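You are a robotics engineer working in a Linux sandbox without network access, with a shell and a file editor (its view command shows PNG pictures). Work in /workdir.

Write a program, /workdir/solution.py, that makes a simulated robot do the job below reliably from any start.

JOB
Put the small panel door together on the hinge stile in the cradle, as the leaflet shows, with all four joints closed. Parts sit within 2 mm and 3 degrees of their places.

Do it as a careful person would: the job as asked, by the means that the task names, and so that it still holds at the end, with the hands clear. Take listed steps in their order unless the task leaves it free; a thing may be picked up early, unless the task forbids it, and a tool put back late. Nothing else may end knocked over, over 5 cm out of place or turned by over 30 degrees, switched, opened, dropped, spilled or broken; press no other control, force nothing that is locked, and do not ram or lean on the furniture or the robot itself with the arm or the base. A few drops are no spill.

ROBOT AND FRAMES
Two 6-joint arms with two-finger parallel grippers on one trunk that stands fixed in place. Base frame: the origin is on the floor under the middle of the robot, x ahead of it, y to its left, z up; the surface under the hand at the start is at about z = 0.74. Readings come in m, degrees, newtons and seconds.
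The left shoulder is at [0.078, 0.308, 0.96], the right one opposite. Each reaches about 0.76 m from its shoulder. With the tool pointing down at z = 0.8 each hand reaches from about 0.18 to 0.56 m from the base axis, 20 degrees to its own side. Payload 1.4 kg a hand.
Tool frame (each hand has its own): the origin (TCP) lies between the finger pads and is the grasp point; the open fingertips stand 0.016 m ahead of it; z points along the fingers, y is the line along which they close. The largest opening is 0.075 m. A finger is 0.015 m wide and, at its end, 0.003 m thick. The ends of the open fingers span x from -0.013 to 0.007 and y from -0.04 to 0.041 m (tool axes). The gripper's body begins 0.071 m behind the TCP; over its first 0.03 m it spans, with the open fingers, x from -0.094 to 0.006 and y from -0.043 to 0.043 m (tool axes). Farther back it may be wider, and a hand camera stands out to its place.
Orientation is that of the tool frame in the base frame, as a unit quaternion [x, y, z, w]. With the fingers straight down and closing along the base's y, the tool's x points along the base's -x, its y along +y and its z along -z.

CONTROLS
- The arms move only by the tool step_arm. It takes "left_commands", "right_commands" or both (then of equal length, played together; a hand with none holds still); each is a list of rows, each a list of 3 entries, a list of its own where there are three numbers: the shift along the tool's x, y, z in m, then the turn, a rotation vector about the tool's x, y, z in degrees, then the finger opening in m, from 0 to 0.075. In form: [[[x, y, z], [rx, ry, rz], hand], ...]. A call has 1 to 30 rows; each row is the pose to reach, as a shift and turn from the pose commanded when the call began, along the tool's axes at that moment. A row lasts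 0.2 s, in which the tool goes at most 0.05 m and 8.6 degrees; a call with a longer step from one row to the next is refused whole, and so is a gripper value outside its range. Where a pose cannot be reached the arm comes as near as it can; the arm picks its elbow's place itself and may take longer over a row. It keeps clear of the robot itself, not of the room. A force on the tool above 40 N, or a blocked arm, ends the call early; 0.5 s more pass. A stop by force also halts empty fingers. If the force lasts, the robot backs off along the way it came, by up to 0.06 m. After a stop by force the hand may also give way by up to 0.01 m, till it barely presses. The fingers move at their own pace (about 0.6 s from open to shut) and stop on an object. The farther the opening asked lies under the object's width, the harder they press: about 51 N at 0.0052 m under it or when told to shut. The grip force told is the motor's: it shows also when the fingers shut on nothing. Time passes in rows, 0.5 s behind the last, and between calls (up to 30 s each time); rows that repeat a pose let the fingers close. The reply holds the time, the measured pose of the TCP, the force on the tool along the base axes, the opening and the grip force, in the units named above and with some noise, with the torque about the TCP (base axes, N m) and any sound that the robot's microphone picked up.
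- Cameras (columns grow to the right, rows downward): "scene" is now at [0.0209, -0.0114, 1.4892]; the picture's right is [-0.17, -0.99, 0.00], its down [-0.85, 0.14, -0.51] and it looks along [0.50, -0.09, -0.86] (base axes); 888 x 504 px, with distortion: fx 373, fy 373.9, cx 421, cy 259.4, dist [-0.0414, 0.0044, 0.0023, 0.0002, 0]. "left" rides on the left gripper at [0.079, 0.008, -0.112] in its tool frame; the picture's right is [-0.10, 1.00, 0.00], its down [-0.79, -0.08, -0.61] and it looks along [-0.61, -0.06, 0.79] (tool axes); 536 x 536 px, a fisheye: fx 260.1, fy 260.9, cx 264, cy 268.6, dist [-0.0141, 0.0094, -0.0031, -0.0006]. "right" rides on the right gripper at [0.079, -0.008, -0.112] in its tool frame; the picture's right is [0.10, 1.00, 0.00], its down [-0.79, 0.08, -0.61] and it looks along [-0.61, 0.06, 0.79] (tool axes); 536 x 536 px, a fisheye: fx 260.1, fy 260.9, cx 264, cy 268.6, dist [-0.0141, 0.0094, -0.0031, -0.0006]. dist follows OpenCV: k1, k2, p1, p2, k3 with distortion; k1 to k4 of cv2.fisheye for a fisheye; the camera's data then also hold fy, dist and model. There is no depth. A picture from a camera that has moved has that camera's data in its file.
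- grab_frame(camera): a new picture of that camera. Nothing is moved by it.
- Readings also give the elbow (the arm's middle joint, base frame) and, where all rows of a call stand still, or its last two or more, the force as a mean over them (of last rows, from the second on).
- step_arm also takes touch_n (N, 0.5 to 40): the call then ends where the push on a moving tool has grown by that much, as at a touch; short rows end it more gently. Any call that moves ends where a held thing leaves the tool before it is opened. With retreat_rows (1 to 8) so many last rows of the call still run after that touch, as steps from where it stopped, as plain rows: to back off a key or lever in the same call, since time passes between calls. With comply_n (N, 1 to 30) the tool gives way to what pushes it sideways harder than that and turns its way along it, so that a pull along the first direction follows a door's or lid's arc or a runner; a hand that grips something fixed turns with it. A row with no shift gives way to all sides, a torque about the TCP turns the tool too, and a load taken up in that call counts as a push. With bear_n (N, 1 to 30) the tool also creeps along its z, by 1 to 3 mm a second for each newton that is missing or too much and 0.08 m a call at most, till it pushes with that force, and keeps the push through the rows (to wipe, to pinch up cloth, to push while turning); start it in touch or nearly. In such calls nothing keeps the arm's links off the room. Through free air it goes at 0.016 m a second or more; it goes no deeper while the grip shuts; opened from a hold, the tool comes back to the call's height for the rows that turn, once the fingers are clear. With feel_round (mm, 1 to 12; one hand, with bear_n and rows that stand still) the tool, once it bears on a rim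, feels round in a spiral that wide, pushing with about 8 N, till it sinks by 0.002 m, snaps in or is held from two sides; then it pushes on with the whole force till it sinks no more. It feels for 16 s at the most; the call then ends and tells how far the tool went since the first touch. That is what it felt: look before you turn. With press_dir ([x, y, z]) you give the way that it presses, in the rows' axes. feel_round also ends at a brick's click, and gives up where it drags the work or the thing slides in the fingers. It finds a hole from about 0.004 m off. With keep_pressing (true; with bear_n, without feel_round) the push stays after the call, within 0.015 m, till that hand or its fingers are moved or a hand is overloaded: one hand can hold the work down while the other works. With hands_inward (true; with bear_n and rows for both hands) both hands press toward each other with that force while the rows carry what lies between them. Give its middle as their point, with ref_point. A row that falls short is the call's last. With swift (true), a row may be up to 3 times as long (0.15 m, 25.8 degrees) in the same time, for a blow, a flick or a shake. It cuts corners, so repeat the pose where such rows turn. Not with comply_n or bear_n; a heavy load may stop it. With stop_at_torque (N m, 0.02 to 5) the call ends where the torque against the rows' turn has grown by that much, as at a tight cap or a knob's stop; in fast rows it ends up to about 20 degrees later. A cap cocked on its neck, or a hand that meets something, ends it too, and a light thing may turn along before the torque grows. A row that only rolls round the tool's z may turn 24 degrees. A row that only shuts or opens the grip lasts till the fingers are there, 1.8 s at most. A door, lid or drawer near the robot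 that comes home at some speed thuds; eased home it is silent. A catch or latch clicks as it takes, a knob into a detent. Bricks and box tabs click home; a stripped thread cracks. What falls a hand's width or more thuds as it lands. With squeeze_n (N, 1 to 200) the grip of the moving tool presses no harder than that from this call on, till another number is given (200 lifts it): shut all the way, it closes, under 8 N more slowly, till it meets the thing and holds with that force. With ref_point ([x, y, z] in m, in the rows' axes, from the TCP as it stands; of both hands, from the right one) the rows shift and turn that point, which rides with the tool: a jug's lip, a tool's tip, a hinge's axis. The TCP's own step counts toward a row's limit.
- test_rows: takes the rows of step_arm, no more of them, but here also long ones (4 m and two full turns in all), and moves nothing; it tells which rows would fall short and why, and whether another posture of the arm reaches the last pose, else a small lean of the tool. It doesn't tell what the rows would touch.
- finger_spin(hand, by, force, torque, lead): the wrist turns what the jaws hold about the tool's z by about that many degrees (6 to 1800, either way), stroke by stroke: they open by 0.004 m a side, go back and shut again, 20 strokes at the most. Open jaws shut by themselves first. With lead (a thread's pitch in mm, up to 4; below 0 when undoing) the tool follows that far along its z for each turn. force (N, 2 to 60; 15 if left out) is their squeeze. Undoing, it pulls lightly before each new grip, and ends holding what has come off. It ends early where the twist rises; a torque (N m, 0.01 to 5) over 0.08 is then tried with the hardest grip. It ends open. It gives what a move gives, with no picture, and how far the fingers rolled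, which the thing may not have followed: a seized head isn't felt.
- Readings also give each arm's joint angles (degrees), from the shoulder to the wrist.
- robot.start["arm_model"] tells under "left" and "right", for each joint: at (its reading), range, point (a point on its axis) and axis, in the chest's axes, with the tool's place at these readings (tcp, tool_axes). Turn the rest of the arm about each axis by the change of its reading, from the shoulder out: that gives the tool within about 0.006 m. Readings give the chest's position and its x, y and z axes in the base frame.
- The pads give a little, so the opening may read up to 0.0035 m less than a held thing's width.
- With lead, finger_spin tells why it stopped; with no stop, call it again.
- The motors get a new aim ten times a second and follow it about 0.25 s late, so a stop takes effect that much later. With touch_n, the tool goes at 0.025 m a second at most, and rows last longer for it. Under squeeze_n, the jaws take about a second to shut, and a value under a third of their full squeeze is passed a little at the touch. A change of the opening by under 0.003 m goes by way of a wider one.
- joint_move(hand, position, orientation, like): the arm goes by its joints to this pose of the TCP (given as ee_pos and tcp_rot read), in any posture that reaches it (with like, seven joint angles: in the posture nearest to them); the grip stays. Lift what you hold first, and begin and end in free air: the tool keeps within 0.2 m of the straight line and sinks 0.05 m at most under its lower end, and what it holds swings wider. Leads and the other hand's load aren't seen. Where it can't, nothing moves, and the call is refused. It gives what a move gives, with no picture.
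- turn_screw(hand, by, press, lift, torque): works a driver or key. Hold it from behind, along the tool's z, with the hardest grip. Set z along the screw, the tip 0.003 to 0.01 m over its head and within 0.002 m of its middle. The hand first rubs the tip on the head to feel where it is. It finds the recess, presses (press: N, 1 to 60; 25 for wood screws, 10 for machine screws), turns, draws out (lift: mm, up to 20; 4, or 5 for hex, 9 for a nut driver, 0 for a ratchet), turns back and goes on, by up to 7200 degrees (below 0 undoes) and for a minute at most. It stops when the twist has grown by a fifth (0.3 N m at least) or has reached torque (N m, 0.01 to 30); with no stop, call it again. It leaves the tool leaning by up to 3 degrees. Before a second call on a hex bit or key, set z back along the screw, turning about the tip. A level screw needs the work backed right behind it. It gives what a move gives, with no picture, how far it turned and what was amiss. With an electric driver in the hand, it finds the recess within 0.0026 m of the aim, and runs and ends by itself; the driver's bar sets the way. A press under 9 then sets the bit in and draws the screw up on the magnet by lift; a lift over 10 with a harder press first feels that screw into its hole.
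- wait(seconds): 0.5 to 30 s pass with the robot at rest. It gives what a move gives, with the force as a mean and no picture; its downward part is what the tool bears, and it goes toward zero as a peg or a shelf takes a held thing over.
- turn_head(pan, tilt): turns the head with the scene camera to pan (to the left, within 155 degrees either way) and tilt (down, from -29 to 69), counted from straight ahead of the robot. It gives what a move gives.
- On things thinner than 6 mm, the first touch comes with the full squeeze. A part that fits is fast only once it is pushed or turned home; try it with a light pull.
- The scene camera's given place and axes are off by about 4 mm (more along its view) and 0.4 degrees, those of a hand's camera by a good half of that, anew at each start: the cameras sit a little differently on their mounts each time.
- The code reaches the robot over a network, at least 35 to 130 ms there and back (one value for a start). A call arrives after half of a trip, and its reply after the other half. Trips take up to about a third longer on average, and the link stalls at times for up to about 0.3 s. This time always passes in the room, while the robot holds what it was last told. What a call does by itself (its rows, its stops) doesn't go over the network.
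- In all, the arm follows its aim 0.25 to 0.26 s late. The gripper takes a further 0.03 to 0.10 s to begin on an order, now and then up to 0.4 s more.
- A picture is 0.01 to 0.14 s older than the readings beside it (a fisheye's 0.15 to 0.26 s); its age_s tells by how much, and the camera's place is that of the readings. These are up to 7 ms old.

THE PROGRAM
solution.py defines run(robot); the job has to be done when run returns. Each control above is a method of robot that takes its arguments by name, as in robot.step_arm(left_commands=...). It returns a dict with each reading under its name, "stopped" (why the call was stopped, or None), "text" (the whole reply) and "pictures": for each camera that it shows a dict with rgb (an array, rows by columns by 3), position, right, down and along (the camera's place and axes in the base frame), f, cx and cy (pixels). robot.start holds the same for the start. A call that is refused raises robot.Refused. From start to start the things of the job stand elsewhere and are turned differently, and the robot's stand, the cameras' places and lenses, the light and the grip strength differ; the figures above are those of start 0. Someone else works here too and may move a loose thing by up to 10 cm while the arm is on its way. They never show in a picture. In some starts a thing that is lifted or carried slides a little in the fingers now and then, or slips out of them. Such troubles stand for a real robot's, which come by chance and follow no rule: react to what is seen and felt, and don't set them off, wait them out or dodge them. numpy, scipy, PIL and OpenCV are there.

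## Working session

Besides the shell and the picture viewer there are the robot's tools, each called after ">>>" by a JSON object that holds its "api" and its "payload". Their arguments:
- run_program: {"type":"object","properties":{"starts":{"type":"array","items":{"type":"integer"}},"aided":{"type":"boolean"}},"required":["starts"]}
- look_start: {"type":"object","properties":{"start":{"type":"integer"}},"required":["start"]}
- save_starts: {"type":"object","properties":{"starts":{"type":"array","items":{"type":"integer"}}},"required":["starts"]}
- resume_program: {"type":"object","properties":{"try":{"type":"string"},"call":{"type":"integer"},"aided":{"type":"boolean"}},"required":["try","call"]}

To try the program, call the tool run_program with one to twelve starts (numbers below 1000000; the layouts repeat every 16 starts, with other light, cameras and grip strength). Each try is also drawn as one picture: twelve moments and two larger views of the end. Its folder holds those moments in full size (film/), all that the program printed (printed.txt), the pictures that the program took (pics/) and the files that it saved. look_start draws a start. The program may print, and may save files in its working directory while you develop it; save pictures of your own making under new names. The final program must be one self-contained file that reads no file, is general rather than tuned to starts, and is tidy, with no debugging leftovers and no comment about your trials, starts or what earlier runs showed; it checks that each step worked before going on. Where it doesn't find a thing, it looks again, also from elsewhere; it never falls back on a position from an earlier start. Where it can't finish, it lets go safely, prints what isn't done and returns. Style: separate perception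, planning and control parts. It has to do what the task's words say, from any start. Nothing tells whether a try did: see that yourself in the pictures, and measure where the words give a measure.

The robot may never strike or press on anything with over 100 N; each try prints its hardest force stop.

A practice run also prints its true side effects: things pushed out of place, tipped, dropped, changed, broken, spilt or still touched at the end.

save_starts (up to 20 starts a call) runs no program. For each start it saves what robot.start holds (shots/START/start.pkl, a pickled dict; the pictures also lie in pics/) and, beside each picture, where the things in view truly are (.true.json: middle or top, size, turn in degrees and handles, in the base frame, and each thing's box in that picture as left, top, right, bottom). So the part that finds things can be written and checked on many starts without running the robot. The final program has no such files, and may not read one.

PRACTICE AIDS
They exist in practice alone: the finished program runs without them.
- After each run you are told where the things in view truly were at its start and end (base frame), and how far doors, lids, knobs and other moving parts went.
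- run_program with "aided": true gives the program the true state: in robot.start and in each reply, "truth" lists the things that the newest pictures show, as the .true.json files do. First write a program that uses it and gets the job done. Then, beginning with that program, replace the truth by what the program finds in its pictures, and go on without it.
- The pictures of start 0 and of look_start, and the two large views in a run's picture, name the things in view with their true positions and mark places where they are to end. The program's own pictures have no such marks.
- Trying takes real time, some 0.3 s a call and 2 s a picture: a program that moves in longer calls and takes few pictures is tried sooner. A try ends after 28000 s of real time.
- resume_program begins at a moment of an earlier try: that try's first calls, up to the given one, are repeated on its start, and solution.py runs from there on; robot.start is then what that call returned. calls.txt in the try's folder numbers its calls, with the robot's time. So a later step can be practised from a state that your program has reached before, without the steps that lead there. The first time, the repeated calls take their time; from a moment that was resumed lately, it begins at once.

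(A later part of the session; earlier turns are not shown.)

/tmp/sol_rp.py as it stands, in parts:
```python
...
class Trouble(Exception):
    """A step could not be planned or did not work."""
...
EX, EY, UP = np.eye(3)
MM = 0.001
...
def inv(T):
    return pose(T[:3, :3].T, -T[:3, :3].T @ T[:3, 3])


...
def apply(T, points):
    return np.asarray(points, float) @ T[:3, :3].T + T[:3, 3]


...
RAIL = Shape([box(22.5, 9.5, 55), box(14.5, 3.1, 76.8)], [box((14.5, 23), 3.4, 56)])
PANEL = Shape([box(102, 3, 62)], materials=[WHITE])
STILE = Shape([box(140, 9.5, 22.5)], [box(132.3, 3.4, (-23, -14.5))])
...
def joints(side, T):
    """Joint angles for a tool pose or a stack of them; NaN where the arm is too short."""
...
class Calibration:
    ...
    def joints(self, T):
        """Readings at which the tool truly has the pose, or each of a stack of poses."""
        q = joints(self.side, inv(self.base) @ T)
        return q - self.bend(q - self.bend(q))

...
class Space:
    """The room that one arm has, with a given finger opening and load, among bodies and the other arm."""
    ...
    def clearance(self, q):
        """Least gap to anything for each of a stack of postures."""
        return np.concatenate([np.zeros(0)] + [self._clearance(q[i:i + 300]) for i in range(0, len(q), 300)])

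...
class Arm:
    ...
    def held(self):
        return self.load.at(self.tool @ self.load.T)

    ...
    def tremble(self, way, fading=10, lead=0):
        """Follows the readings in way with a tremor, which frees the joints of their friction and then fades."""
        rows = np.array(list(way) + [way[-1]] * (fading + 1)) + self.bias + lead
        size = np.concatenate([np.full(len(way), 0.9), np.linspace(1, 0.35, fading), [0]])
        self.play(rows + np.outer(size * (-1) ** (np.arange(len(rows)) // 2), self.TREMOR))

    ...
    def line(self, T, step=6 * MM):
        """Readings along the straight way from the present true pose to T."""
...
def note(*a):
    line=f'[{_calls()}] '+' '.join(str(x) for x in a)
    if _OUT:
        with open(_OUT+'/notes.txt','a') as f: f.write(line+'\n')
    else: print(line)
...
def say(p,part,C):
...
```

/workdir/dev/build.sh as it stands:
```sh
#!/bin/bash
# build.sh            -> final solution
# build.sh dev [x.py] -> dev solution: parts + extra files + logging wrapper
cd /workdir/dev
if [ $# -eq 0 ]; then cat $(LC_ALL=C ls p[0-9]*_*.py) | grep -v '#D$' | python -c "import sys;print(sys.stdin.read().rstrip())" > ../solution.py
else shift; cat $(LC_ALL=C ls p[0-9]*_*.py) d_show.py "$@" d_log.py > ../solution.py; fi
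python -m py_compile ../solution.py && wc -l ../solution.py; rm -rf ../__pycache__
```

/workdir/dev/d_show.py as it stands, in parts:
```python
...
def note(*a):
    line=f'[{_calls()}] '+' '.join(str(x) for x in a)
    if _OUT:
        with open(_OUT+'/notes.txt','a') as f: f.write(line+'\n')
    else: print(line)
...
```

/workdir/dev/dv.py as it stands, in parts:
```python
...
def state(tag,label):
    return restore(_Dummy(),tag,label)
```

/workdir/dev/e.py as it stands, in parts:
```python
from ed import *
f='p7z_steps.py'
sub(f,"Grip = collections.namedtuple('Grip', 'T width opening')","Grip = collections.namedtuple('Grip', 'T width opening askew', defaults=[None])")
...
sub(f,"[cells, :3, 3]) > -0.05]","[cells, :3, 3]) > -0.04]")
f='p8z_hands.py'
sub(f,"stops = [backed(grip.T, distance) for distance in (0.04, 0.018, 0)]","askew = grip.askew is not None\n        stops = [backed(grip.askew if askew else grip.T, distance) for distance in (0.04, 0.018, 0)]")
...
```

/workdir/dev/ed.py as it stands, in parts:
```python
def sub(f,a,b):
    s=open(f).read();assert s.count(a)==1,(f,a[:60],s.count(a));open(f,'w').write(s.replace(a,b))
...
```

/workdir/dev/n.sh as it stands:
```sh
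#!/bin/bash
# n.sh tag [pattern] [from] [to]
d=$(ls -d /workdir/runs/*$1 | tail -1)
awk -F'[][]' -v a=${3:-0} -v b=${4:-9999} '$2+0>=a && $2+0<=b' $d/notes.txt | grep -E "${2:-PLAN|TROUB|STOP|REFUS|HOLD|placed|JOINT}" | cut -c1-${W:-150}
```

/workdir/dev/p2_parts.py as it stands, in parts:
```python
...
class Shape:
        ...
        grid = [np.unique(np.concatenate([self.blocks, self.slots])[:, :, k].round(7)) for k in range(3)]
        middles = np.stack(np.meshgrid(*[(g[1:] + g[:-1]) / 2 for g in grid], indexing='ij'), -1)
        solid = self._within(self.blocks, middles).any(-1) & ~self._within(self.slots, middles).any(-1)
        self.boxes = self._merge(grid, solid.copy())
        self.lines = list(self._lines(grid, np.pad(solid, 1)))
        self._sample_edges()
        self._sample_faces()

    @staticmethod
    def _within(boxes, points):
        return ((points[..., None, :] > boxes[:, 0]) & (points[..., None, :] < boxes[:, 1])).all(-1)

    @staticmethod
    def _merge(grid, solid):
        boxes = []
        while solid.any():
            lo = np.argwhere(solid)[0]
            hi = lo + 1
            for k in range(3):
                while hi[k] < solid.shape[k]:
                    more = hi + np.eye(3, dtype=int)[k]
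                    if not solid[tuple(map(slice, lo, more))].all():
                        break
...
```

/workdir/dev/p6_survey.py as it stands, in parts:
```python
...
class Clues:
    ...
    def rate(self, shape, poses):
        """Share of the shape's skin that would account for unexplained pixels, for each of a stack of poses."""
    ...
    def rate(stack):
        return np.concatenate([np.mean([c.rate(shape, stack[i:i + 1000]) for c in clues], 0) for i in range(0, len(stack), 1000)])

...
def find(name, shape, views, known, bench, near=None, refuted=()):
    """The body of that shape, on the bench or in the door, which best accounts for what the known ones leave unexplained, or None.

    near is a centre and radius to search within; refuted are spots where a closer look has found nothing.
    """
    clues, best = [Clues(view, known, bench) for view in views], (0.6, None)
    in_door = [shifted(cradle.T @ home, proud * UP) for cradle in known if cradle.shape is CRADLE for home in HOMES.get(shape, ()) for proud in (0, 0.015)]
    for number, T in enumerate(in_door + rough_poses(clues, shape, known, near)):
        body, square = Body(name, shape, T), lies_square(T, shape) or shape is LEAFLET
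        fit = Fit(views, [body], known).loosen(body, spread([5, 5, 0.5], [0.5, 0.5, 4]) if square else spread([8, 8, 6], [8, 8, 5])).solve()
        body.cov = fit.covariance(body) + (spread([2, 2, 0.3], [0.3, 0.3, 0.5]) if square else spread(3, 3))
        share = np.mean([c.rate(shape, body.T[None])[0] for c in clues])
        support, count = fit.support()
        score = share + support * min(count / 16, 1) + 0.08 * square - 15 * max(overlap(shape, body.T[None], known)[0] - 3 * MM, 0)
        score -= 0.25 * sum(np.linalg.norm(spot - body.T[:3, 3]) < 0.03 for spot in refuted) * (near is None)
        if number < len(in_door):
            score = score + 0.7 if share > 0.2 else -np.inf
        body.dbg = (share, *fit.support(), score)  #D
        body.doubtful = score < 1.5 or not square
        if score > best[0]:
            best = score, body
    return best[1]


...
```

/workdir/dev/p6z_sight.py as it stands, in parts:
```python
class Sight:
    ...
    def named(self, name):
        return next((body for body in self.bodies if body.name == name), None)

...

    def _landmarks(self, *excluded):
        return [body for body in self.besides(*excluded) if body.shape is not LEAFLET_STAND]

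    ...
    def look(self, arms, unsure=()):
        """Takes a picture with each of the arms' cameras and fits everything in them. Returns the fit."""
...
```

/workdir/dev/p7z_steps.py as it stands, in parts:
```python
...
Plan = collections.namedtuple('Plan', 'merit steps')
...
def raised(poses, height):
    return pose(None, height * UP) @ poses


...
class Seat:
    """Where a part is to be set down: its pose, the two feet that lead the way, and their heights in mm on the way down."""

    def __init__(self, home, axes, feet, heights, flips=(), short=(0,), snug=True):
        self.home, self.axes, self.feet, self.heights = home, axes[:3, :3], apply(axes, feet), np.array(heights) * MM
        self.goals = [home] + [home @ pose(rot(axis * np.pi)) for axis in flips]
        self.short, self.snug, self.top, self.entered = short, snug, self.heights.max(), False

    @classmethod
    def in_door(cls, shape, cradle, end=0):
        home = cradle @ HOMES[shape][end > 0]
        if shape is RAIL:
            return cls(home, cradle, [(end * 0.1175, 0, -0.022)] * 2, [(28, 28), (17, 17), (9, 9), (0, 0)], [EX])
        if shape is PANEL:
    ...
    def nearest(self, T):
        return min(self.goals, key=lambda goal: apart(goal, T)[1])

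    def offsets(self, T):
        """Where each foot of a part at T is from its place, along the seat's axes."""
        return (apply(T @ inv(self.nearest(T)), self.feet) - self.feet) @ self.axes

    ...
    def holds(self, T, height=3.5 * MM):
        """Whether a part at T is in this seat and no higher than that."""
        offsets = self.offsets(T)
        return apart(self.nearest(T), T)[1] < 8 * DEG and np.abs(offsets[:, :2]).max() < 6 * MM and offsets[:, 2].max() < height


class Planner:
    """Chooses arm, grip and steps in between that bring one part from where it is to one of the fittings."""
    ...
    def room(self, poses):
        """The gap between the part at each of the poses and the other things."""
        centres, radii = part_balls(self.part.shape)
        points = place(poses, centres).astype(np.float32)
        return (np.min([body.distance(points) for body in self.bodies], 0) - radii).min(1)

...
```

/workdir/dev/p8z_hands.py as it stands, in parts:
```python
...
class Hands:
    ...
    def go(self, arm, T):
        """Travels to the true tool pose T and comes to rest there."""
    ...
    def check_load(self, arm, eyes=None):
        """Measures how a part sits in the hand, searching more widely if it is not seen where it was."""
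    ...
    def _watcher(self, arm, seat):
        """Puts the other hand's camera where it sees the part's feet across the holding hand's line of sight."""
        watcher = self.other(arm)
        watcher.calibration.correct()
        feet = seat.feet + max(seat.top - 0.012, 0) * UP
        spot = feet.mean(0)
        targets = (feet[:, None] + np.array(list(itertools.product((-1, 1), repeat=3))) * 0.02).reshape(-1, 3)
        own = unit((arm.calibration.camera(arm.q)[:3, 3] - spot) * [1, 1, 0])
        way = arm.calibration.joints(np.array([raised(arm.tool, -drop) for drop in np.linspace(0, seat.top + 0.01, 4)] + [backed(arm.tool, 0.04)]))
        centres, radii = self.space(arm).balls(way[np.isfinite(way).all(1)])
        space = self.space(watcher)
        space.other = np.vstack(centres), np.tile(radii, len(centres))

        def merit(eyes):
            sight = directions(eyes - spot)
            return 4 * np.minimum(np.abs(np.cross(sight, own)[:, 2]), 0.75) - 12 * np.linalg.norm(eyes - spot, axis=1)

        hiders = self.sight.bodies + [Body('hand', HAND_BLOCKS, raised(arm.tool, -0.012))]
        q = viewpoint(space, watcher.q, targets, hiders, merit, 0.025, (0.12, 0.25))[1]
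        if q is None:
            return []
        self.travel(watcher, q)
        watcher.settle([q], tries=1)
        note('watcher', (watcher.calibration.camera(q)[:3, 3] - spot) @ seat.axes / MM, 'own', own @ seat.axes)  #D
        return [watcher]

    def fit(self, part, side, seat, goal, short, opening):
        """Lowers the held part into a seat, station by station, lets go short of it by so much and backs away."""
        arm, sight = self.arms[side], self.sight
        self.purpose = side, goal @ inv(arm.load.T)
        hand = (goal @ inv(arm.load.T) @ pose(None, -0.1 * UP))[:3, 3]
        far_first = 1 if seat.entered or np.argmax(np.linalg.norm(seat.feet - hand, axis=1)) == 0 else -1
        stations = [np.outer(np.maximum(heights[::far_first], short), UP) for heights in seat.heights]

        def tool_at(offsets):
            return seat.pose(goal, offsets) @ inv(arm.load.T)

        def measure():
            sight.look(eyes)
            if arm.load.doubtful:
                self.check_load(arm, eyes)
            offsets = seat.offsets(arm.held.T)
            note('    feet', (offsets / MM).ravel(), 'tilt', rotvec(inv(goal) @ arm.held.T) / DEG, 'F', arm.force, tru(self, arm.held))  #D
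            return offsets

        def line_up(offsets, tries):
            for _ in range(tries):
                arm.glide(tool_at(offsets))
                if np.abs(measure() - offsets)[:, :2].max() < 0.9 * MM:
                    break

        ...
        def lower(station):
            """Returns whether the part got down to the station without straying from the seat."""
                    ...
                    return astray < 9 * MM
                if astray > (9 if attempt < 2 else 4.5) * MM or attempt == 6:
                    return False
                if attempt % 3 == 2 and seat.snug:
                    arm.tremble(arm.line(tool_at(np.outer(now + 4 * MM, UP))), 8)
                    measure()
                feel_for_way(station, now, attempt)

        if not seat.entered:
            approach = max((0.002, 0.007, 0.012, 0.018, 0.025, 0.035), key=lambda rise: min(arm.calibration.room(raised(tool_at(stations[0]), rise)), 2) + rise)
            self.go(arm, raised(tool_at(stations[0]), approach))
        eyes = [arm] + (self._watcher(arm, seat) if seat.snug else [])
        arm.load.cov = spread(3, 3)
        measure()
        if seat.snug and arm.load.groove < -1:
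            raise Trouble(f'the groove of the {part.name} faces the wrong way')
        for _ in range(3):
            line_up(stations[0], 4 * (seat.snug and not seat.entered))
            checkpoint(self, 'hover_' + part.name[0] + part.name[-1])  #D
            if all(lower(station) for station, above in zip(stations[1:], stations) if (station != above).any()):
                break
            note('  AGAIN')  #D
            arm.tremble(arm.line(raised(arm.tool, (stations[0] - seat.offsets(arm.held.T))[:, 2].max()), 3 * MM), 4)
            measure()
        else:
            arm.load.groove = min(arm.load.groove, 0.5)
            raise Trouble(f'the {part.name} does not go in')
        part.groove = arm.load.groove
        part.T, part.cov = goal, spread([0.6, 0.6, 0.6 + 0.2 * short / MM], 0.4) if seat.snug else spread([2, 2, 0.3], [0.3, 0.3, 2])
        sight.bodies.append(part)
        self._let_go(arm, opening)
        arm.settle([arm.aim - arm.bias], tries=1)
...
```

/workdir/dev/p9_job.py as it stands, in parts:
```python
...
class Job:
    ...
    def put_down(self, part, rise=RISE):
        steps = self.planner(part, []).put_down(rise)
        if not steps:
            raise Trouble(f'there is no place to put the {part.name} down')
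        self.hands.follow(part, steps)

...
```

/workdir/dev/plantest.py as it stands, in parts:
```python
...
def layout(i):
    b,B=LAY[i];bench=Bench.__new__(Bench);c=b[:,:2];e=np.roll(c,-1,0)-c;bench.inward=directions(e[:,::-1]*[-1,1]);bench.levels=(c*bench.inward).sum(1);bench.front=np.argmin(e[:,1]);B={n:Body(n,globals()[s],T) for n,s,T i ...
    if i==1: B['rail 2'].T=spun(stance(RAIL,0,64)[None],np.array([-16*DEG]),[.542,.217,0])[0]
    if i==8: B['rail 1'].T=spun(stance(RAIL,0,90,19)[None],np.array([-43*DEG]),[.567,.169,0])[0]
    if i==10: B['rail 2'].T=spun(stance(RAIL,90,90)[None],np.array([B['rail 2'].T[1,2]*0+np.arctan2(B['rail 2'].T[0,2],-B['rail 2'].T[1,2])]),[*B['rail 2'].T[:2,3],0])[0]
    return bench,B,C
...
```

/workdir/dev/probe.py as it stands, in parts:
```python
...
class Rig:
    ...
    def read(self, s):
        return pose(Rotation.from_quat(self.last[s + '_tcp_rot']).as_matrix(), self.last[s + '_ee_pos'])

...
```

```bash
cd /workdir/dev; cat ed.py; PYTHONPATH=. python - <<'E'
from ed import *
f='p8z_hands.py'
sub(f,'''        return [watcher]

    def fit(''','''        return [watcher]

    def _letting_go_height(self, arm, seat, goal, planned):
        """How far short of the goal the part has to be let go, as it now sits in the fingers, for the hand to stay off things."""
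        heights = np.arange(planned, seat.guided, 3 * MM)
        tools = np.array([raised(goal, height) for height in heights]) @ inv(arm.load.T)
        gap = np.minimum(Space(arm.calibration, self.sight.bench, self.sight.bodies, arm.width).rate(tools)[2], 2 * MM)
        note('  letting go', planned / MM, gap / MM)  #D
        if gap.max() < -2 * MM:
            raise Trouble(f'the {arm.side} hand is in the way of the {arm.load.name}')
        return heights[np.argmax(gap > gap.max() - MM)]

    def fit(''')
sub(f,'''        stations = [np.outer(np.maximum(heights[::far_first], short), UP) for heights in seat.heights]

        def tool_at''','''
        def station_at(heights):
            return np.outer(np.maximum(heights[::far_first], short), UP)

        def tool_at''')
sub(f,'''            sight.look(eyes)
            if arm.load.doubtful:
                self.check_load(arm, eyes)
''','''            fit = sight.look(eyes)
            for body in sight.bodies:
                if body.anchor and sight.misses(body, fit):
                    body.doubtful = True
                    raise Trouble(f'the {body.name} is no longer in its place')
            if arm.load.doubtful:
                self.check_load(arm, eyes)
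''')
sub(f,'''        if not seat.entered:
            approach = max((0.002, 0.007, 0.012, 0.018, 0.025, 0.035), key=lambda rise: min(arm.calibration.room(raised(tool_at(stations[0]), rise)), 2) + rise)
            self.go(arm, raised(tool_at(stations[0]), approach))
''','''        hover = station_at(seat.heights[0])
        if not seat.entered:
            rises = (0.002, 0.007, 0.012, 0.018, 0.025, 0.035)
            approach = max(rises, key=lambda rise: min(arm.calibration.room(raised(tool_at(hover), rise)), 2) + rise)
            self.go(arm, raised(tool_at(hover), approach))
''')
sub(f,'''            line_up(stations[0], 4 * (seat.snug and not seat.entered))
''','''            if seat.snug and not seat.entered:
                line_up(hover)
                short = self._letting_go_height(arm, seat, goal, short)
''')
sub(f,'''            if all(lower(station) for station, above in zip(stations[1:], stations) if (station != above).any()):
                break
            note('  AGAIN')  #D
            arm.tremble(arm.line(raised(arm.tool, (stations[0] - seat.offsets(arm.held.T))[:, 2].max()), 3 * MM), 4)
''','''            stations = [station_at(heights) for heights in seat.heights]
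            if all(lower(station) for station, above in zip(stations[1:], stations) if (station != above).any()):
                break
            if not seat.entered and seat.holds(arm.held.T, seat.guided):
                short = seat.offsets(arm.held.T)[:, 2].max()
                note('  LET GO EARLY')  #D
                break
            note('  AGAIN')  #D
            arm.tremble(arm.line(raised(arm.tool, (hover - seat.offsets(arm.held.T))[:, 2].max()), 3 * MM), 4)
''')
sub(f,'''        def line_up(offsets, tries):
            for _ in range(tries):''','''        def line_up(offsets):
            for _ in range(4):''')
sub('p7z_steps.py','''        self.short, self.snug, self.top, self.entered = short, snug, self.heights.max(), False
''','''        self.short, self.snug, self.top, self.entered = short, snug, self.heights.max(), False
        self.guided = 1.3 * max(short) + 9 * MM
''')
sub('p7z_steps.py','''    """Where a part is to be set down: its pose, the two feet that lead the way, and their heights in mm on the way down."""
''','''    """Where a part is to be set down: its pose, the two feet that lead the way, and their heights in mm on the way down.

    short lists the heights at which it may be let go; below the height guided, it cannot fall out any more.
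    """
''')
sub('p6z_sight.py','''    def _landmarks(self''','''    @staticmethod
    def misses(body, fit):
        """Whether much of a body should show in the pictures of a fit and next to nothing of it does."""
        support, count = fit.support(body)
        return support < 0.06 and count > 80

    def _landmarks(self''')
E
sed -n '/def _letting_go/,/def press/p' p8z_hands.py
```

```text
def sub(f,a,b):
    s=open(f).read();assert s.count(a)==1,(f,a[:60],s.count(a));open(f,'w').write(s.replace(a,b))
def cut(f,a,b,new):
    """replace from a up to (not incl.) b; b None = to the end"""
    s=open(f).read();assert s.count(a)==1,(f,a,s.count(a));i=s.index(a);j=len(s) if b is None else s.index(b,i+1);open(f,'w').write(s[:i]+new+s[j:])
    def _letting_go_height(self, arm, seat, goal, planned):
        """How far short of the goal the part has to be let go, as it now sits in the fingers, for the hand to stay off things."""
        heights = np.arange(planned, seat.guided, 3 * MM)
        tools = np.array([raised(goal, height) for height in heights]) @ inv(arm.load.T)
        gap = np.minimum(Space(arm.calibration, self.sight.bench, self.sight.bodies, arm.width).rate(tools)[2], 2 * MM)
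        note('  letting go', planned / MM, gap / MM)  #D
        if gap.max() < -2 * MM:
            raise Trouble(f'the {arm.side} hand is in the way of the {arm.load.name}')
        return heights[np.argmax(gap > gap.max() - MM)]

    def fit(self, part, side, seat, goal, short, opening):
        """Lowers the held part into a seat, station by station, lets go short of it by so much and backs away."""
        arm, sight = self.arms[side], self.sight
        self.purpose = side, goal @ inv(arm.load.T)
        hand = (goal @ inv(arm.load.T) @ pose(None, -0.1 * UP))[:3, 3]
        far_first = 1 if seat.entered or np.argmax(np.linalg.norm(seat.feet - hand, axis=1)) == 0 else -1

        def station_at(heights):
            return np.outer(np.maximum(heights[::far_first], short), UP)

        def tool_at(offsets):
            return seat.pose(goal, offsets) @ inv(arm.load.T)

        def measure():
            fit = sight.look(eyes)
            for body in sight.bodies:
                if body.anchor and sight.misses(body, fit):
                    body.doubtful = True
                    raise Trouble(f'the {body.name} is no longer in its place')
            if arm.load.doubtful:
                self.check_load(arm, eyes)
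            offsets = seat.offsets(arm.held.T)
            note('    feet', (offsets / MM).ravel(), 'tilt', rotvec(inv(goal) @ arm.held.T) / DEG, 'F', arm.force, tru(self, arm.held))  #D
            return offsets

        def line_up(offsets):
            for _ in range(4):
                arm.glide(tool_at(offsets))
                if np.abs(measure() - offsets)[:, :2].max() < 0.9 * MM:
                    break

        def feel_for_way(station, now, attempt):
            """Rubs the feet that are stuck to and fro under a light push, across the seat or along it."""
            stuck, across = now - station[:, 2] > 3 * MM, attempt % 2 == 0
            resting, push = np.outer(np.maximum(station[:, 2], now - 1.5 * MM), UP), 1.5 + 0.3 * attempt
            sideways, spot = (EY if across else EX) * seat.snug, (seat.feet + np.outer(now, UP))[stuck].mean(0)
            swing, sway = np.outer(stuck | (not across), sideways) * (2.5 + 0.4 * attempt) * MM, np.sin(np.linspace(0, 4 * np.pi, 21))
            way = arm.calibration.joints(np.array([tool_at(resting + s * swing) for s in sway]))
            way += np.outer(sway, arm.effort(min(0.12 * attempt, 0.45) * push * seat.axes @ sideways, spot))
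            arm.tremble(way, 2, arm.effort(-push * UP, spot))
            note('  jiggled', attempt, (seat.offsets(arm.held.T) / MM).ravel())  #D

        def lower(station):
            """Returns whether the part got down to the station without straying from the seat."""
            note('  station', station[:, 2] / MM)  #D
            for attempt in range(7):
                arm.tremble(arm.line(tool_at(station - 2 * MM * UP * (not seat.snug)), 2.5 * MM), 6)
                offsets = measure()
                now, astray = offsets[:, 2], np.abs(offsets[:, :2]).max() * seat.snug
                if (now - station[:, 2]).max() < (3 if len(eyes) == 2 and attempt < 5 else 5.5 if attempt or not seat.snug else 3) * MM:
                    return astray < 9 * MM
                if astray > (9 if attempt < 2 else 4.5) * MM or attempt == 6:
                    return False
                if attempt % 3 == 2 and seat.snug:
                    arm.tremble(arm.line(tool_at(np.outer(now + 4 * MM, UP))), 8)
                    measure()
                feel_for_way(station, now, attempt)

        hover = station_at(seat.heights[0])
        if not seat.entered:
            rises = (0.002, 0.007, 0.012, 0.018, 0.025, 0.035)
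            approach = max(rises, key=lambda rise: min(arm.calibration.room(raised(tool_at(hover), rise)), 2) + rise)
            self.go(arm, raised(tool_at(hover), approach))
        eyes = [arm] + (self._watcher(arm, seat) if seat.snug else [])
        arm.load.cov = spread(3, 3)
        measure()
        if seat.snug and arm.load.groove < -1:
            raise Trouble(f'the groove of the {part.name} faces the wrong way')
        for _ in range(3):
            if seat.snug and not seat.entered:
                line_up(hover)
                short = self._letting_go_height(arm, seat, goal, short)
            checkpoint(self, 'hover_' + part.name[0] + part.name[-1])  #D
            stations = [station_at(heights) for heights in seat.heights]
            if all(lower(station) for station, above in zip(stations[1:], stations) if (station != above).any()):
                break
            if not seat.entered and seat.holds(arm.held.T, seat.guided):
                short = seat.offsets(arm.held.T)[:, 2].max()
                note('  LET GO EARLY')  #D
                break
            note('  AGAIN')  #D
            arm.tremble(arm.line(raised(arm.tool, (hover - seat.offsets(arm.held.T))[:, 2].max()), 3 * MM), 4)
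            measure()
        else:
            arm.load.groove = min(arm.load.groove, 0.5)
            raise Trouble(f'the {part.name} does not go in')
        part.groove = arm.load.groove
        part.T, part.cov = goal, spread([0.6, 0.6, 0.6 + 0.2 * short / MM], 0.4) if seat.snug else spread([2, 2, 0.3], [0.3, 0.3, 2])
        sight.bodies.append(part)
        self._let_go(arm, opening)
        arm.settle([arm.aim - arm.bias], tries=1)
        seen = sight.confirms(part, sight.look(eyes, [part]))
        note('placed', (seat.offsets(part.T) / MM).ravel(), tru(self, part))  #D
        if not seen:
            part.doubtful = True
            raise Trouble(f'the {part.name} is not where it was put')
        part.anchor = (spread([1, 1, 0.6], [1, 1, 0.7], goal), goal) if seat.snug and seat.holds(part.T) else None

    def press(self, side, T, force):
```

```bash
cd /workdir/dev; PYTHONPATH=. python - <<'E'
from ed import *
sub('p8z_hands.py','''        gap = np.minimum(Space(arm.calibration, self.sight.bench, self.sight.bodies, arm.width).rate(tools)[2], 2 * MM)
''','''        gap = Space(arm.calibration, self.sight.bench, self.sight.bodies, arm.width).clearance(arm.calibration.joints(tools))
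        gap = np.minimum(np.nan_to_num(gap, nan=-1), 2 * MM)
''')
E
cat > lgtest.py <<'E'
from dv import *
import re
for d in sorted(glob.glob('/workdir/runs/02[36]_*')):
    tag=d.split('/')[-1];notes=open(d+'/notes.txt').read()
    for f in sorted(glob.glob(d+'/state_hover*')):
        lab=f.split('state_')[1][:-4]
        try: job=state(tag,lab)
        except Exception as e: print(tag,lab,'ERR',repr(e)[:60]);continue
        arm=next(a for a in job.arms.values() if a.load);C=job.sight.named('cradle').T
        end=np.sign(apply(inv(C),arm.held.T[:3,3])[0]);seat=Seat.in_door(arm.load.shape,C,end)
        if np.abs(seat.offsets(arm.held.T)[:,:2]).max()>.01: continue
        goal=seat.nearest(arm.held.T)
        short=0
        if arm.load.shape is PANEL: short=int(re.findall(r'PLAN panel.*short (\d+)',notes)[-1])*MM
        print(tag,lab,end=' ')
        try: print('   ->',job.hands._letting_go_height(arm,seat,goal,short)/MM)
        except Trouble as e: print(e)
E
python lgtest.py 2>&1 | paste - - | awk '{ if ($0 !~ /\[2\. 2\./ ) print }' | cut -c1-200
```

```text
Traceback (most recent call last):	  File "/workdir/dev/lgtest.py", line 10, in <module>
  File "/workdir/dev/p7z_steps.py", line 132, in in_door	    home = cradle @ HOMES[shape][end > 0]
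                    ~~~~~~~~~~~~^^^^^^^^^	TypeError: list indices must be integers or slices, not numpy.bool
```

```bash
cd /workdir/dev; sed -i 's/end=np.sign(apply(inv(C),arm.held.T\[:3,3\])\[0\]);/end=int(np.sign(apply(inv(C),arm.held.T[:3,3])[0]))*(arm.load.shape is RAIL);/' lgtest.py; python lgtest.py > /tmp/lg.txt 2>&1; wc -l /tmp/lg.txt;  cat /tmp/lg.txt | paste - - | awk '{ if ($0 !~ /\[2\. 2\./ ) print }' | cut -c1-200
```

```text
134 /tmp/lg.txt
026_start108 hover_pl [0]   letting go 40.0 [-3.79 -3.63 -2.1   0.28  2.    2.    2.    2.    2.    2.    2.    2.    2.    2.  ]	   -> 52.00000000000001
```

```bash
cd /workdir/dev; cat surveytest.py doortest.py plantest.py; time python surveytest.py '026*' 2>&1 | tail -30
```

```text
from dv import *
import dv
dv.note=lambda *a:None
NAMES={'door rail':'rail','plywood panel':'panel','plain stile':'stile','rail rest':'rail rest','panel rest':'panel rest','hinge stile':'cradle'}
def one(tag):
    L=getlog(tag);i=next(i for i,(n,k,r) in enumerate(L) if n=='grab_frame' and k['camera']=='scene')
    last=[r for n,k,r in L[:i] if 'left_ee_pos' in r][-1]
    class R: start=last;grab_frame=staticmethod(lambda camera:L[i][2])
    s=Sight(R,{side:Arm(R,side) for side in SIDES});s.take_stock([s.overview()])
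    T=L[i][2].get('truth',[]);T=T if isinstance(T,list) else T['things'];out=[]
    for t in T:
        if t['name'] in NAMES:
            d=[np.linalg.norm((b.T[:3,3]-t['centre'])[:2]) for b in s.bodies if b.name.startswith(NAMES[t['name']]) and ('rest' in b.name)==('rest' in t['name'])]
            if min(d,default=1)>.013: out.append(f"{t['name']} {min(d,default=1)*1e3:.0f}")
    print(tag,s.missing(),out,[b.name for b in s.bodies if b.doubtful and b.shape is RAIL],flush=True)
for d in sorted(glob.glob('/workdir/runs/'+sys.argv[1])): one(os.path.basename(d))
from dv import *
for tag in sys.argv[1:]:
    lab=max((f[f.rfind('state_')+6:-4] for f in glob.glob(rundir(tag)+'/state_done*')),key=lambda s:int(s[4:]))
    job=state(tag,lab);L=getlog(tag);s=job.sight
    p=[r['pictures']['scene'] for n,k,r in L if n=='grab_frame' and 'scene' in r.get('pictures',{})][-1]
    del L
    v=View(p,s.tints['scene']);v.T=s.scene.T;v.arm=None;Fit([v],s._landmarks()).loosen(v,spread(4,.4)).solve()
    for n in ('rail 1','rail 2','panel','stile'):
        old=s.named(n);b=find(n,THINGS[n],[v],s.besides(old),s.bench)
        print(tag,n,b and (np.round(b.dbg,2),(b.T[:3,3]-old.T[:3,3])*1e3))
from dv import *
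LAY=pickle.load(open('layouts.pkl','rb'))
def layout(i):
    b,B=LAY[i];bench=Bench.__new__(Bench);c=b[:,:2];e=np.roll(c,-1,0)-c;bench.inward=directions(e[:,::-1]*[-1,1]);bench.levels=(c*bench.inward).sum(1);bench.front=np.argmin(e[:,1]);B={n:Body(n,globals()[s],T) for n,s,T in B};C=B['cradle'].T
    if i==1: B['rail 2'].T=spun(stance(RAIL,0,64)[None],np.array([-16*DEG]),[.542,.217,0])[0]
    if i==8: B['rail 1'].T=spun(stance(RAIL,0,90,19)[None],np.array([-43*DEG]),[.567,.169,0])[0]
    if i==10: B['rail 2'].T=spun(stance(RAIL,90,90)[None],np.array([B['rail 2'].T[1,2]*0+np.arctan2(B['rail 2'].T[0,2],-B['rail 2'].T[1,2])]),[*B['rail 2'].T[:2,3],0])[0]
    return bench,B,C
cal={s:Calibration(s) for s in SIDES}
if __name__=='__main__':
  for i in map(int,sys.argv[2:]) if sys.argv[2:] else range(16):
    bench,B,C=layout(i);t=time.time()
    def P(n,F): return Planner(cal,bench,[b for b in B.values() if b is not B[n]],B[n],F).plan()
    F=[Seat.in_door(RAIL,C,e) for e in (-1,1)]
    if 'r' in sys.argv[1]:
      for n in ('rail 1','rail 2'):
        print(i,n,B[n].T[:2,3],' || '.join(say(P(n,[f]),B[n],C) for f in F),round(time.time()-t))
    B['rail 1'].T,B['rail 2'].T=F[0].home,F[1].home
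    if 'p' in sys.argv[1]:
      for n,sh in (('panel',PANEL),('stile',STILE)):
        f=Seat.in_door(sh,C);print(i,n,say(P(n,[f]),B[n],C),round(time.time()-t));B[n].T=f.home
026_start100 [] [] []
026_start101 [] [] []
026_start103 [] [] []
026_start105 [] [] []
026_start106 [] [] ['rail 2']
026_start108 [] [] ['rail 2']
026_start110 [] [] []
026_start120 [] [] ['rail 2']
026_start97 [] ['door rail 25'] ['rail 2']
026_start99 [] [] ['rail 2']
real	1m22.640s
user	1m54.598s
sys	0m3.494s
```

```bash
cd /workdir/dev; cat > outtest.py <<'E'
from plantest import *
for i in map(int,sys.argv[1:]):
    bench,B,C=layout(i);t=time.time()
    B['rail 1'].T=Seat.in_door(RAIL,C,-1).home
    B['panel'].T=Seat.in_door(PANEL,C).home
    def P(n,rise):
        p=Planner(cal,bench,[b for b in B.values() if b is not B[n]],B[n],[]);s=p.put_down(rise)
        return say(Plan(0,s),B[n],C)
    print(i,'panel',P('panel',.15),round(time.time()-t))
    B['stile'].T=Seat.in_door(STILE,C).home
    print(i,'stile',P('stile',.036),round(time.time()-t))
E
python outtest.py 0 2 5 8 12 2>&1 | cut -c1-200; timeout 500 python doortest.py 026_start99 026_start108
```

```text
0 panel 0.0 take r w6/34 at[ 7  0 57] tilt68; lay [ 0.51 -0.37] 0
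0 stile 0.0 take l w19/47 at[-72   0  12] tilt52; lay [0.48 0.11] 0
2 panel 0.0 take r w6/34 at[54  0 39] tilt68; lay [ 0.51 -0.31] 0
2 stile 0.0 take r w19/47 at[28  0 12] tilt52; lay [0.37 0.32] 1
5 panel 0.0 take r w6/34 at[55  0 29] tilt75; lay [ 0.56 -0.18] 0
5 stile 0.0 take l w19/47 at[-3  0 15] tilt23; lay [0.37 0.11] 1
8 panel 0.0 take r w6/34 at[99  0 -3] tilt38; lay [ 0.47 -0.23] 0
8 stile 0.0 take r w19/47 at[28  0 12] tilt52; lay [ 0.45 -0.01] 1
12 panel 0.0  0
12 stile 0.0 take r w45/73 at[132 -11   0] tilt90; lay [0.44 0.  ] 0
026_start99 rail 1 (array([ 0.32,  0.57, 23.  ,  1.5 ]), array([-2.58, -0.49, 11.28]))
026_start99 rail 2 (array([ 0.37,  0.62, 20.  ,  1.6 ]), array([-0.15,  0.17, -0.33]))
026_start99 panel (array([ 0.49,  0.55, 15.  ,  1.6 ]), array([-2.8 , -0.04, 13.81]))
026_start99 stile (array([  0.33,   0.5 , 102.  ,   1.53]), array([-0.65, -0.46,  0.74]))
026_start108 rail 1 (array([ 0.38,  0.6 , 21.  ,  1.59]), array([ 1.13, -1.25, -0.61]))
026_start108 rail 2 (array([ 0.68,  0.65, 27.  ,  1.22]), array([ 7.15,  0.96, -7.9 ]))
026_start108 panel (array([ 0.62,  0.66, 41.  ,  1.89]), array([-2.79,  0.49, 13.76]))
026_start108 stile (array([  0.56,   0.51, 102.  ,   1.78]), array([-1.08,  0.07,  1.32]))
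```

```bash
cd /workdir/dev; PYTHONPATH=. python - <<'E'
from ed import *
sub('p6_survey.py','''            score = score + 0.7 if share > 0.2 else -np.inf''','''            score = score + 0.7 - 0.12 * (number % 2) if share > 0.2 else -np.inf''')
E
timeout 500 python doortest.py 026_start99 026_start108; ./build.sh dev; df -h /workdir | tail -1; du -sh /workdir/runs
```

```text
026_start99 rail 1 (array([ 0.33,  0.68, 12.  ,  1.44]), array([ 0.96, -1.04, -0.11]))
026_start99 rail 2 (array([ 0.37,  0.62, 20.  ,  1.6 ]), array([-0.15,  0.17, -0.33]))
026_start99 panel (array([ 0.49,  0.55, 15.  ,  1.48]), array([-2.8 , -0.04, 13.81]))
026_start99 stile (array([  0.33,   0.5 , 102.  ,   1.53]), array([-0.65, -0.46,  0.74]))
026_start108 rail 1 (array([ 0.38,  0.6 , 21.  ,  1.59]), array([ 1.13, -1.25, -0.61]))
026_start108 rail 2 (array([ 0.68,  0.65, 27.  ,  1.22]), array([ 7.15,  0.96, -7.9 ]))
026_start108 panel (array([0.71, 0.78, 9.  , 1.78]), array([-0.1 ,  0.66, -0.  ]))
026_start108 stile (array([  0.56,   0.51, 102.  ,   1.78]), array([-1.08,  0.07,  1.32]))
2592 ../solution.py
/dev/vda        252G   20G   62G  25% /
19G	/workdir/runs
```

>>> {"api": "run_program", "payload": {"starts": [121,122,123,124,126,136,140,152,129,131], "aided": true}}

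```text
start 121: the program ran to its end; ended at 870 s after 346 calls; force stops 0; side effects: none; picture: runs/027_start121/film.png
truly, at the start (base frame, m): door rail middle [0.731, 0.353, 0.749], turned -160.0 degrees; door rail middle [0.445, 0.149, 0.749], turned 15.0 degrees; plywood panel middle [0.466, -0.186, 0.81], turned 5.0 degrees; plain stile middle [0.473, -0.266, 0.78], turned 5.0 degrees; panel rest middle [0.47, -0.226, 0.755], turned 5.0 degrees; rail rest middle [0.472, 0.313, 0.755], turned -78.0 degrees
truly, at the end (base frame, m): door rail middle [0.55, -0.078, 0.852], turned 90.0 degrees; door rail middle [0.55, 0.157, 0.852], turned -90.0 degrees; plywood panel middle [0.55, 0.039, 0.851], turned 90.0 degrees; plain stile middle [0.55, 0.04, 0.929], turned 90.0 degrees; rail rest middle [0.472, 0.313, 0.755], turned -78.0 degrees; panel rest middle [0.469, -0.227, 0.755], turned 5.0 degrees
Setback: the rail 1 has slipped out of the left hand.
The door is together and its joints are closed.
calls 346 cpu 177

start 122: the program ran to its end; ended at 1160 s after 415 calls; force stops 0; side effects: none; picture: runs/027_start122/film.png
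truly, at the start (base frame, m): door rail middle [0.604, 0.14, 0.762], turned 67.0 degrees; door rail middle [0.373, -0.05, 0.749], turned -128.0 degrees; plywood panel middle [0.522, -0.281, 0.81], turned -22.0 degrees; plain stile middle [0.492, -0.355, 0.78], turned -22.0 degrees; hinge stile middle [0.5, -0.01, 0.774], turned -90.0 degrees; panel rest middle [0.507, -0.318, 0.755], turned -22.0 degrees; rail rest middle [0.534, 0.3, 0.755], turned -87.0 degrees
truly, at the end (base frame, m): door rail middle [0.5, 0.107, 0.852], turned -90.0 degrees; door rail middle [0.5, -0.128, 0.852], turned 90.0 degrees; plywood panel middle [0.353, -0.222, 0.743], turned -14.0 degrees; plain stile middle [0.492, -0.355, 0.78], turned -21.0 degrees; panel rest middle [0.507, -0.318, 0.755], turned -22.0 degrees
Setback: the rail 2 is not where it was.
Setback: the panel has slipped out of the right hand.
Setback: found no way to bring the panel to its place.
Setback: found no way to bring the panel to its place.
Setback: found no way to bring the panel to its place.
Setback: found no way to bring the panel to its place.
Setback: found no way to bring the panel to its place.
Setback: found no way to bring the panel to its place.
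The door is not finished; not in place: panel, stile.
calls 415 cpu 267

start 123: the program ran to its end; ended at 802 s after 320 calls; force stops 0; side effects: none; picture: runs/027_start123/film.png
truly, at the start (base frame, m): door rail middle [0.489, 0.401, 0.749], turned -175.0 degrees; door rail middle [0.534, 0.157, 0.749], turned -78.0 degrees; plywood panel middle [0.473, -0.267, 0.81], turned -15.0 degrees; plain stile middle [0.452, -0.344, 0.78], turned -15.0 degrees; panel rest middle [0.463, -0.305, 0.755], turned -15.0 degrees; hinge stile middle [0.55, -0.06, 0.774], turned -90.0 degrees; rail rest middle [0.498, 0.268, 0.755], turned -93.0 degrees
truly, at the end (base frame, m): door rail middle [0.55, 0.057, 0.852], turned -90.0 degrees; door rail middle [0.55, -0.178, 0.852], turned 90.0 degrees; plywood panel middle [0.55, -0.062, 0.851], turned -90.0 degrees; plain stile middle [0.55, -0.061, 0.929], turned 90.0 degrees; panel rest middle [0.463, -0.304, 0.755], turned -15.0 degrees; rail rest middle [0.498, 0.268, 0.755], turned -93.0 degrees
The door is together and its joints are closed.
calls 320 cpu 154

start 124: the program ran to its end; ended at 1112 s after 430 calls; force stops 0; side effects: none; picture: runs/027_start124/film.png
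truly, at the start (base frame, m): door rail middle [0.46, 0.025, 0.749], turned 152.0 degrees; door rail middle [0.67, -0.09, 0.774], turned 99.0 degrees; plywood panel middle [0.51, -0.36, 0.81], turned 28.0 degrees; plain stile middle [0.548, -0.43, 0.78], turned 28.0 degrees; rail rest middle [0.59, 0.23, 0.755], turned -90.0 degrees; panel rest middle [0.529, -0.395, 0.755], turned 28.0 degrees
truly, at the end (base frame, m): door rail middle [0.6, -0.179, 0.852], turned 90.0 degrees; door rail middle [0.6, 0.056, 0.852], turned -90.0 degrees; plywood panel middle [0.6, -0.061, 0.851], turned 90.0 degrees; plain stile middle [0.6, -0.061, 0.929], turned 90.0 degrees; panel rest middle [0.529, -0.394, 0.755], turned 28.0 degrees
Setback: the rail 2 is not as it should be in the hand.
The door is together and its joints are closed.
calls 430 cpu 214

start 126: the program ran to its end; ended at 796 s after 321 calls; force stops 0; side effects: none; picture: runs/027_start126/film.png
truly, at the start (base frame, m): door rail middle [0.4, 0.299, 0.762], turned 29.0 degrees; door rail middle [0.384, 0.207, 0.749], turned 8.0 degrees; plywood panel middle [0.434, -0.19, 0.81], turned 12.0 degrees; plain stile middle [0.45, -0.268, 0.78], turned 12.0 degrees; hinge stile middle [0.5, 0.09, 0.774], turned -90.0 degrees; panel rest middle [0.442, -0.229, 0.755], turned 12.0 degrees; rail rest middle [0.49, 0.38, 0.755], turned -90.0 degrees
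truly, at the end (base frame, m): door rail middle [0.5, 0.207, 0.852], turned -90.0 degrees; door rail middle [0.5, -0.028, 0.852], turned 90.0 degrees; plywood panel middle [0.5, 0.09, 0.851], turned 90.0 degrees; plain stile middle [0.5, 0.09, 0.929], turned 90.0 degrees; rail rest middle [0.49, 0.38, 0.755], turned -90.0 degrees; panel rest middle [0.442, -0.229, 0.755], turned 12.0 degrees
The door is together and its joints are closed.
calls 321 cpu 148

start 136: the program ran to its end; ended at 994 s after 389 calls; force stops 0; side effects: none; picture: runs/027_start136/film.png
truly, at the start (base frame, m): door rail middle [0.581, 0.143, 0.749], turned -140.0 degrees; door rail middle [0.57, 0.166, 0.768], turned -43.0 degrees; plywood panel middle [0.465, -0.202, 0.81], turned -74.0 degrees; plain stile middle [0.388, -0.224, 0.78], turned -74.0 degrees; panel rest middle [0.427, -0.213, 0.755], turned -74.0 degrees; hinge stile middle [0.629, -0.007, 0.774], turned -135.0 degrees
truly, at the end (base frame, m): door rail middle [0.712, 0.076, 0.852], turned -135.0 degrees; door rail middle [0.546, -0.091, 0.852], turned 45.0 degrees; plywood panel middle [0.629, -0.007, 0.851], turned -135.0 degrees; plain stile middle [0.629, -0.007, 0.929], turned 45.0 degrees; brass door pull middle [-0.011, -0.633, 0.754], turned -40.0 degrees; panel rest middle [0.426, -0.213, 0.755], turned -74.0 degrees; cardboard tray left inner wall middle [-0.097, -0.733, 0.741], turned to 0.0 degrees (shut 90.0, open 0.0)
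truly, parts that move: cardboard tray left inner wall turns from 90 (shut) to 0 (open) degrees: 0 at the start, 0 to 0 on the way, 0 at the end
The door is together and its joints are closed.
calls 389 cpu 189

start 140: the program ran to its end; ended at 773 s after 316 calls; force stops 0; side effects: none; picture: runs/027_start140/film.png
truly, at the start (base frame, m): door rail middle [0.46, 0.025, 0.749], turned 152.0 degrees; door rail middle [0.67, -0.09, 0.774], turned 99.0 degrees; plywood panel middle [0.51, -0.36, 0.81], turned 28.0 degrees; plain stile middle [0.548, -0.43, 0.78], turned 28.0 degrees; panel rest middle [0.529, -0.395, 0.755], turned 28.0 degrees; rail rest middle [0.59, 0.23, 0.755], turned -90.0 degrees; hinge stile middle [0.6, -0.06, 0.774], turned -90.0 degrees
truly, at the end (base frame, m): door rail middle [0.6, 0.058, 0.852], turned -90.0 degrees; door rail middle [0.6, -0.177, 0.852], turned 90.0 degrees; plywood panel middle [0.732, 0.001, 0.743], turned 72.0 degrees; plain stile middle [0.548, -0.43, 0.78], turned 28.0 degrees; panel rest middle [0.529, -0.395, 0.755], turned 28.0 degrees
Setback: the panel is not as it should be in the hand.
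Setback: there is no place to put the panel down.
Setback: there is no place to put the panel down.
Setback: there is no place to put the panel down.
Setback: there is no place to put the panel down.
Setback: there is no place to put the panel down.
Setback: there is no place to put the panel down.
Setback: there is no place to put the panel down.
The door is not finished; not in place: panel, stile.
calls 316 cpu 137

start 152: the program ran to its end; ended at 1329 s after 518 calls; force stops 0; side effects: none; picture: runs/027_start152/film.png
truly, at the start (base frame, m): door rail middle [0.581, 0.143, 0.749], turned -140.0 degrees; door rail middle [0.57, 0.166, 0.768], turned -43.0 degrees; plywood panel middle [0.465, -0.202, 0.81], turned -74.0 degrees; plain stile middle [0.388, -0.224, 0.78], turned -74.0 degrees; panel rest middle [0.427, -0.213, 0.755], turned -74.0 degrees
truly, at the end (base frame, m): door rail middle [0.712, 0.076, 0.852], turned -135.0 degrees; door rail middle [0.546, -0.09, 0.852], turned 45.0 degrees; plywood panel middle [0.629, -0.007, 0.851], turned 45.0 degrees; plain stile middle [0.629, -0.007, 0.929], turned 45.0 degrees; brass door pull middle [-0.011, -0.633, 0.754], turned -40.0 degrees; panel rest middle [0.426, -0.213, 0.755], turned -74.0 degrees; cardboard tray left inner wall middle [-0.097, -0.733, 0.741], turned to 0.0 degrees (shut 90.0, open 0.0)
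truly, parts that move: cardboard tray left inner wall turns from 90 (shut) to 0 (open) degrees: 0 at the start, 0 to 0 on the way, 0 at the end
Setback: the right arm cannot reach.
The door is together and its joints are closed.
calls 518 cpu 239

start 129: the program ran to its end; ended at 858 s after 311 calls; force stops 0; side effects: none; picture: runs/027_start129/film.png
truly, at the start (base frame, m): door rail middle [0.545, 0.22, 0.782], turned -16.0 degrees; door rail middle [0.438, 0.007, 0.749], turned -20.0 degrees; plywood panel middle [0.544, -0.199, 0.81], turned -6.0 degrees; plain stile middle [0.535, -0.278, 0.78], turned -6.0 degrees; hinge stile middle [0.55, 0.039, 0.774], turned -90.0 degrees; rail rest middle [0.54, 0.33, 0.755], turned -90.0 degrees; panel rest middle [0.54, -0.238, 0.755], turned -6.0 degrees
truly, at the end (base frame, m): door rail middle [0.55, 0.157, 0.852], turned -90.0 degrees; door rail middle [0.55, -0.078, 0.852], turned 90.0 degrees; plywood panel middle [0.55, 0.038, 0.851], turned 90.0 degrees; plain stile middle [0.55, 0.039, 0.929], turned 90.0 degrees; rail rest middle [0.54, 0.33, 0.755], turned -90.0 degrees
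The door is together and its joints are closed.
calls 311 cpu 201

start 131: the program ran to its end; ended at 805 s after 314 calls; force stops 0; side effects: none; picture: runs/027_start131/film.png
truly, at the start (base frame, m): door rail middle [0.444, 0.265, 0.749], turned 42.0 degrees; door rail middle [0.618, 0.142, 0.817], turned 143.0 degrees; plywood panel middle [0.482, -0.287, 0.81], turned 7.0 degrees; plain stile middle [0.493, -0.366, 0.78], turned 7.0 degrees; hinge stile middle [0.55, -0.01, 0.774], turned -90.0 degrees; panel rest middle [0.488, -0.326, 0.755], turned 7.0 degrees; rail rest middle [0.577, 0.269, 0.755], turned -91.0 degrees
truly, at the end (base frame, m): door rail middle [0.55, -0.127, 0.852], turned 90.0 degrees; door rail middle [0.55, 0.108, 0.852], turned -90.0 degrees; plywood panel middle [0.55, -0.01, 0.851], turned 90.0 degrees; plain stile middle [0.55, -0.01, 0.929], turned 90.0 degrees; panel rest middle [0.488, -0.326, 0.755], turned 8.0 degrees
The door is together and its joints are closed.
calls 314 cpu 167
```

```bash
cd /workdir/dev; W=200 ./n.sh 027_start140 'PLAN|feet|station|AGAIN|TROUBLE|placed|in hand|stock|HOLD|confirms panel|width' 170 | head -60
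```

```text
[171]     feet [ 1.7  1.4 15.7  1.7  1.4 15.7] tilt [ 0.6 -0.3  0.1] F [-1.2 -0.6  0.8] est-true [-1.2  1.1  1.7] tilt 179
[175]     feet [ 0.5  1.5 15.4  0.5  1.5 15.4] tilt [ 0.8 -0.1  0. ] F [-2.2 -0.5  0. ] est-true [-2.2  1.   1.4] tilt 179
[179]     feet [ 0.5  1.7 15.9  0.5  1.7 15.9] tilt [0.6 0.  0.2] F [-2.3  0.2  1.8] est-true [-1.9  1.5  1.9] tilt 179
[182]     feet [ 0.4  0.8 19.2  0.4  0.8 19.2] tilt [ 0.3  0.2 -0.1] F [ 0.1  0.1 -0.4] est-true [-1.8  0.9  2.2] tilt 179
[186]     feet [-1.7  0.8  8.7 -1.7  0.8  8.7] tilt [0.8 0.  0. ] F [-0.3  0.2 -1.4] est-true [-2.1  0.3  2.7] tilt 179
[186]   station [0. 0.]
[189]     feet [-1.   0.9  6.6 -1.   0.9  6.6] tilt [0.5 0.2 0.2] F [-0.6  1.2  0.8] est-true [-1.1  0.8  2.6] tilt 179
[193]     feet [-1.5  0.7  1.6 -1.5  0.7  1.6] tilt [0.1 0.  0.4] F [-0.7 -0.1  0. ] est-true [-2.   0.2  1.6] tilt 180
[198] placed [0.1 0.3 0.2 0.1 0.3 0.2] est-true [-0.3  0.2  0.2] tilt 180
[201] stock panel rest:1.00 panel:1.00 stile:1.00 rail rest:1.00 rail 2:0.98 rail 1:1.00
[201] PLAN panel -2.4 take r w6/34 at[-3  0 16] tilt22; HAND [0.5 0.1 1. ] to w6 at[ 86   0 -55]; fit l x0.0 z[10  0 -1] short 40
[206]   confirms panel 0.55 204 1.0
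[209]   confirms panel 0.49 155 1.0
[212]   confirms panel 0.54 139 1.0
[215]   confirms panel 0.62 98 1.0
[218] width 0.0053
[220]   confirms panel 0.77 102 1.0
[220] in hand [ 0.4  1.1  0.9  0.1  0.4 -0. ] est-true [-0.5  1.2 -2.5] tilt 1
[224]   confirms panel 0.17 101 1.0
[229]   confirms panel 0.4 61 1.0
[232]   confirms panel 0.26 46 1.0
[235]   confirms panel 0.3 73 1.0
[238]   confirms panel 0.32 85 1.0
[241] width 0.0053
[244]   confirms panel 0.29 95 1.0
[253]   confirms panel 0.08 284 1.0
[255]   confirms panel 0.1 333 0.9
[257]   confirms panel 0.09 278 1.0
[259]   confirms panel 0.08 279 1.0
[259] TROUBLE the panel is not as it should be in the hand
[264]   confirms panel 0.16 116 1.0
[266] stock panel rest:1.00 stile:1.00 rail rest:1.00 rail 2:0.97 rail 1:1.00
[266] HOLDING panel False
[266] TROUBLE there is no place to put the panel down
[271]   confirms panel 0.17 116 1.0
[272] stock panel rest:1.00 stile:1.00 rail rest:1.00 rail 2:0.96 rail 1:1.00
[272] HOLDING panel False
[272] TROUBLE there is no place to put the panel down
[277]   confirms panel 0.15 173 0.91
[278] stock panel rest:1.00 stile:1.00 rail rest:1.00 rail 2:0.96 rail 1:1.00
[278] HOLDING panel False
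[278] TROUBLE there is no place to put the panel down
[283]   confirms panel 0.15 172 1.0
[284] stock panel rest:1.00 stile:1.00 rail rest:1.00 rail 2:0.96 rail 1:1.00
[284] HOLDING panel False
[284] TROUBLE there is no place to put the panel down
[289]   confirms panel 0.15 170 0.9
[290] stock panel rest:1.00 stile:1.00 rail rest:1.00 rail 2:0.96 rail 1:1.00
[290] HOLDING panel False
[290] TROUBLE there is no place to put the panel down
[295]   confirms panel 0.16 170 0.9
[296] stock panel rest:1.00 stile:1.00 rail rest:1.00 rail 2:0.96 rail 1:1.00
[296] HOLDING panel False
[296] TROUBLE there is no place to put the panel down
[301]   confirms panel 0.15 170 0.84
[302] stock panel rest:1.00 stile:1.00 rail rest:1.00 rail 2:0.96 rail 1:1.00
[302] HOLDING panel False
[302] TROUBLE there is no place to put the panel down
[307]   confirms panel 0.16 166 1.0
[312]   confirms panel 0.17 165 1.0
```

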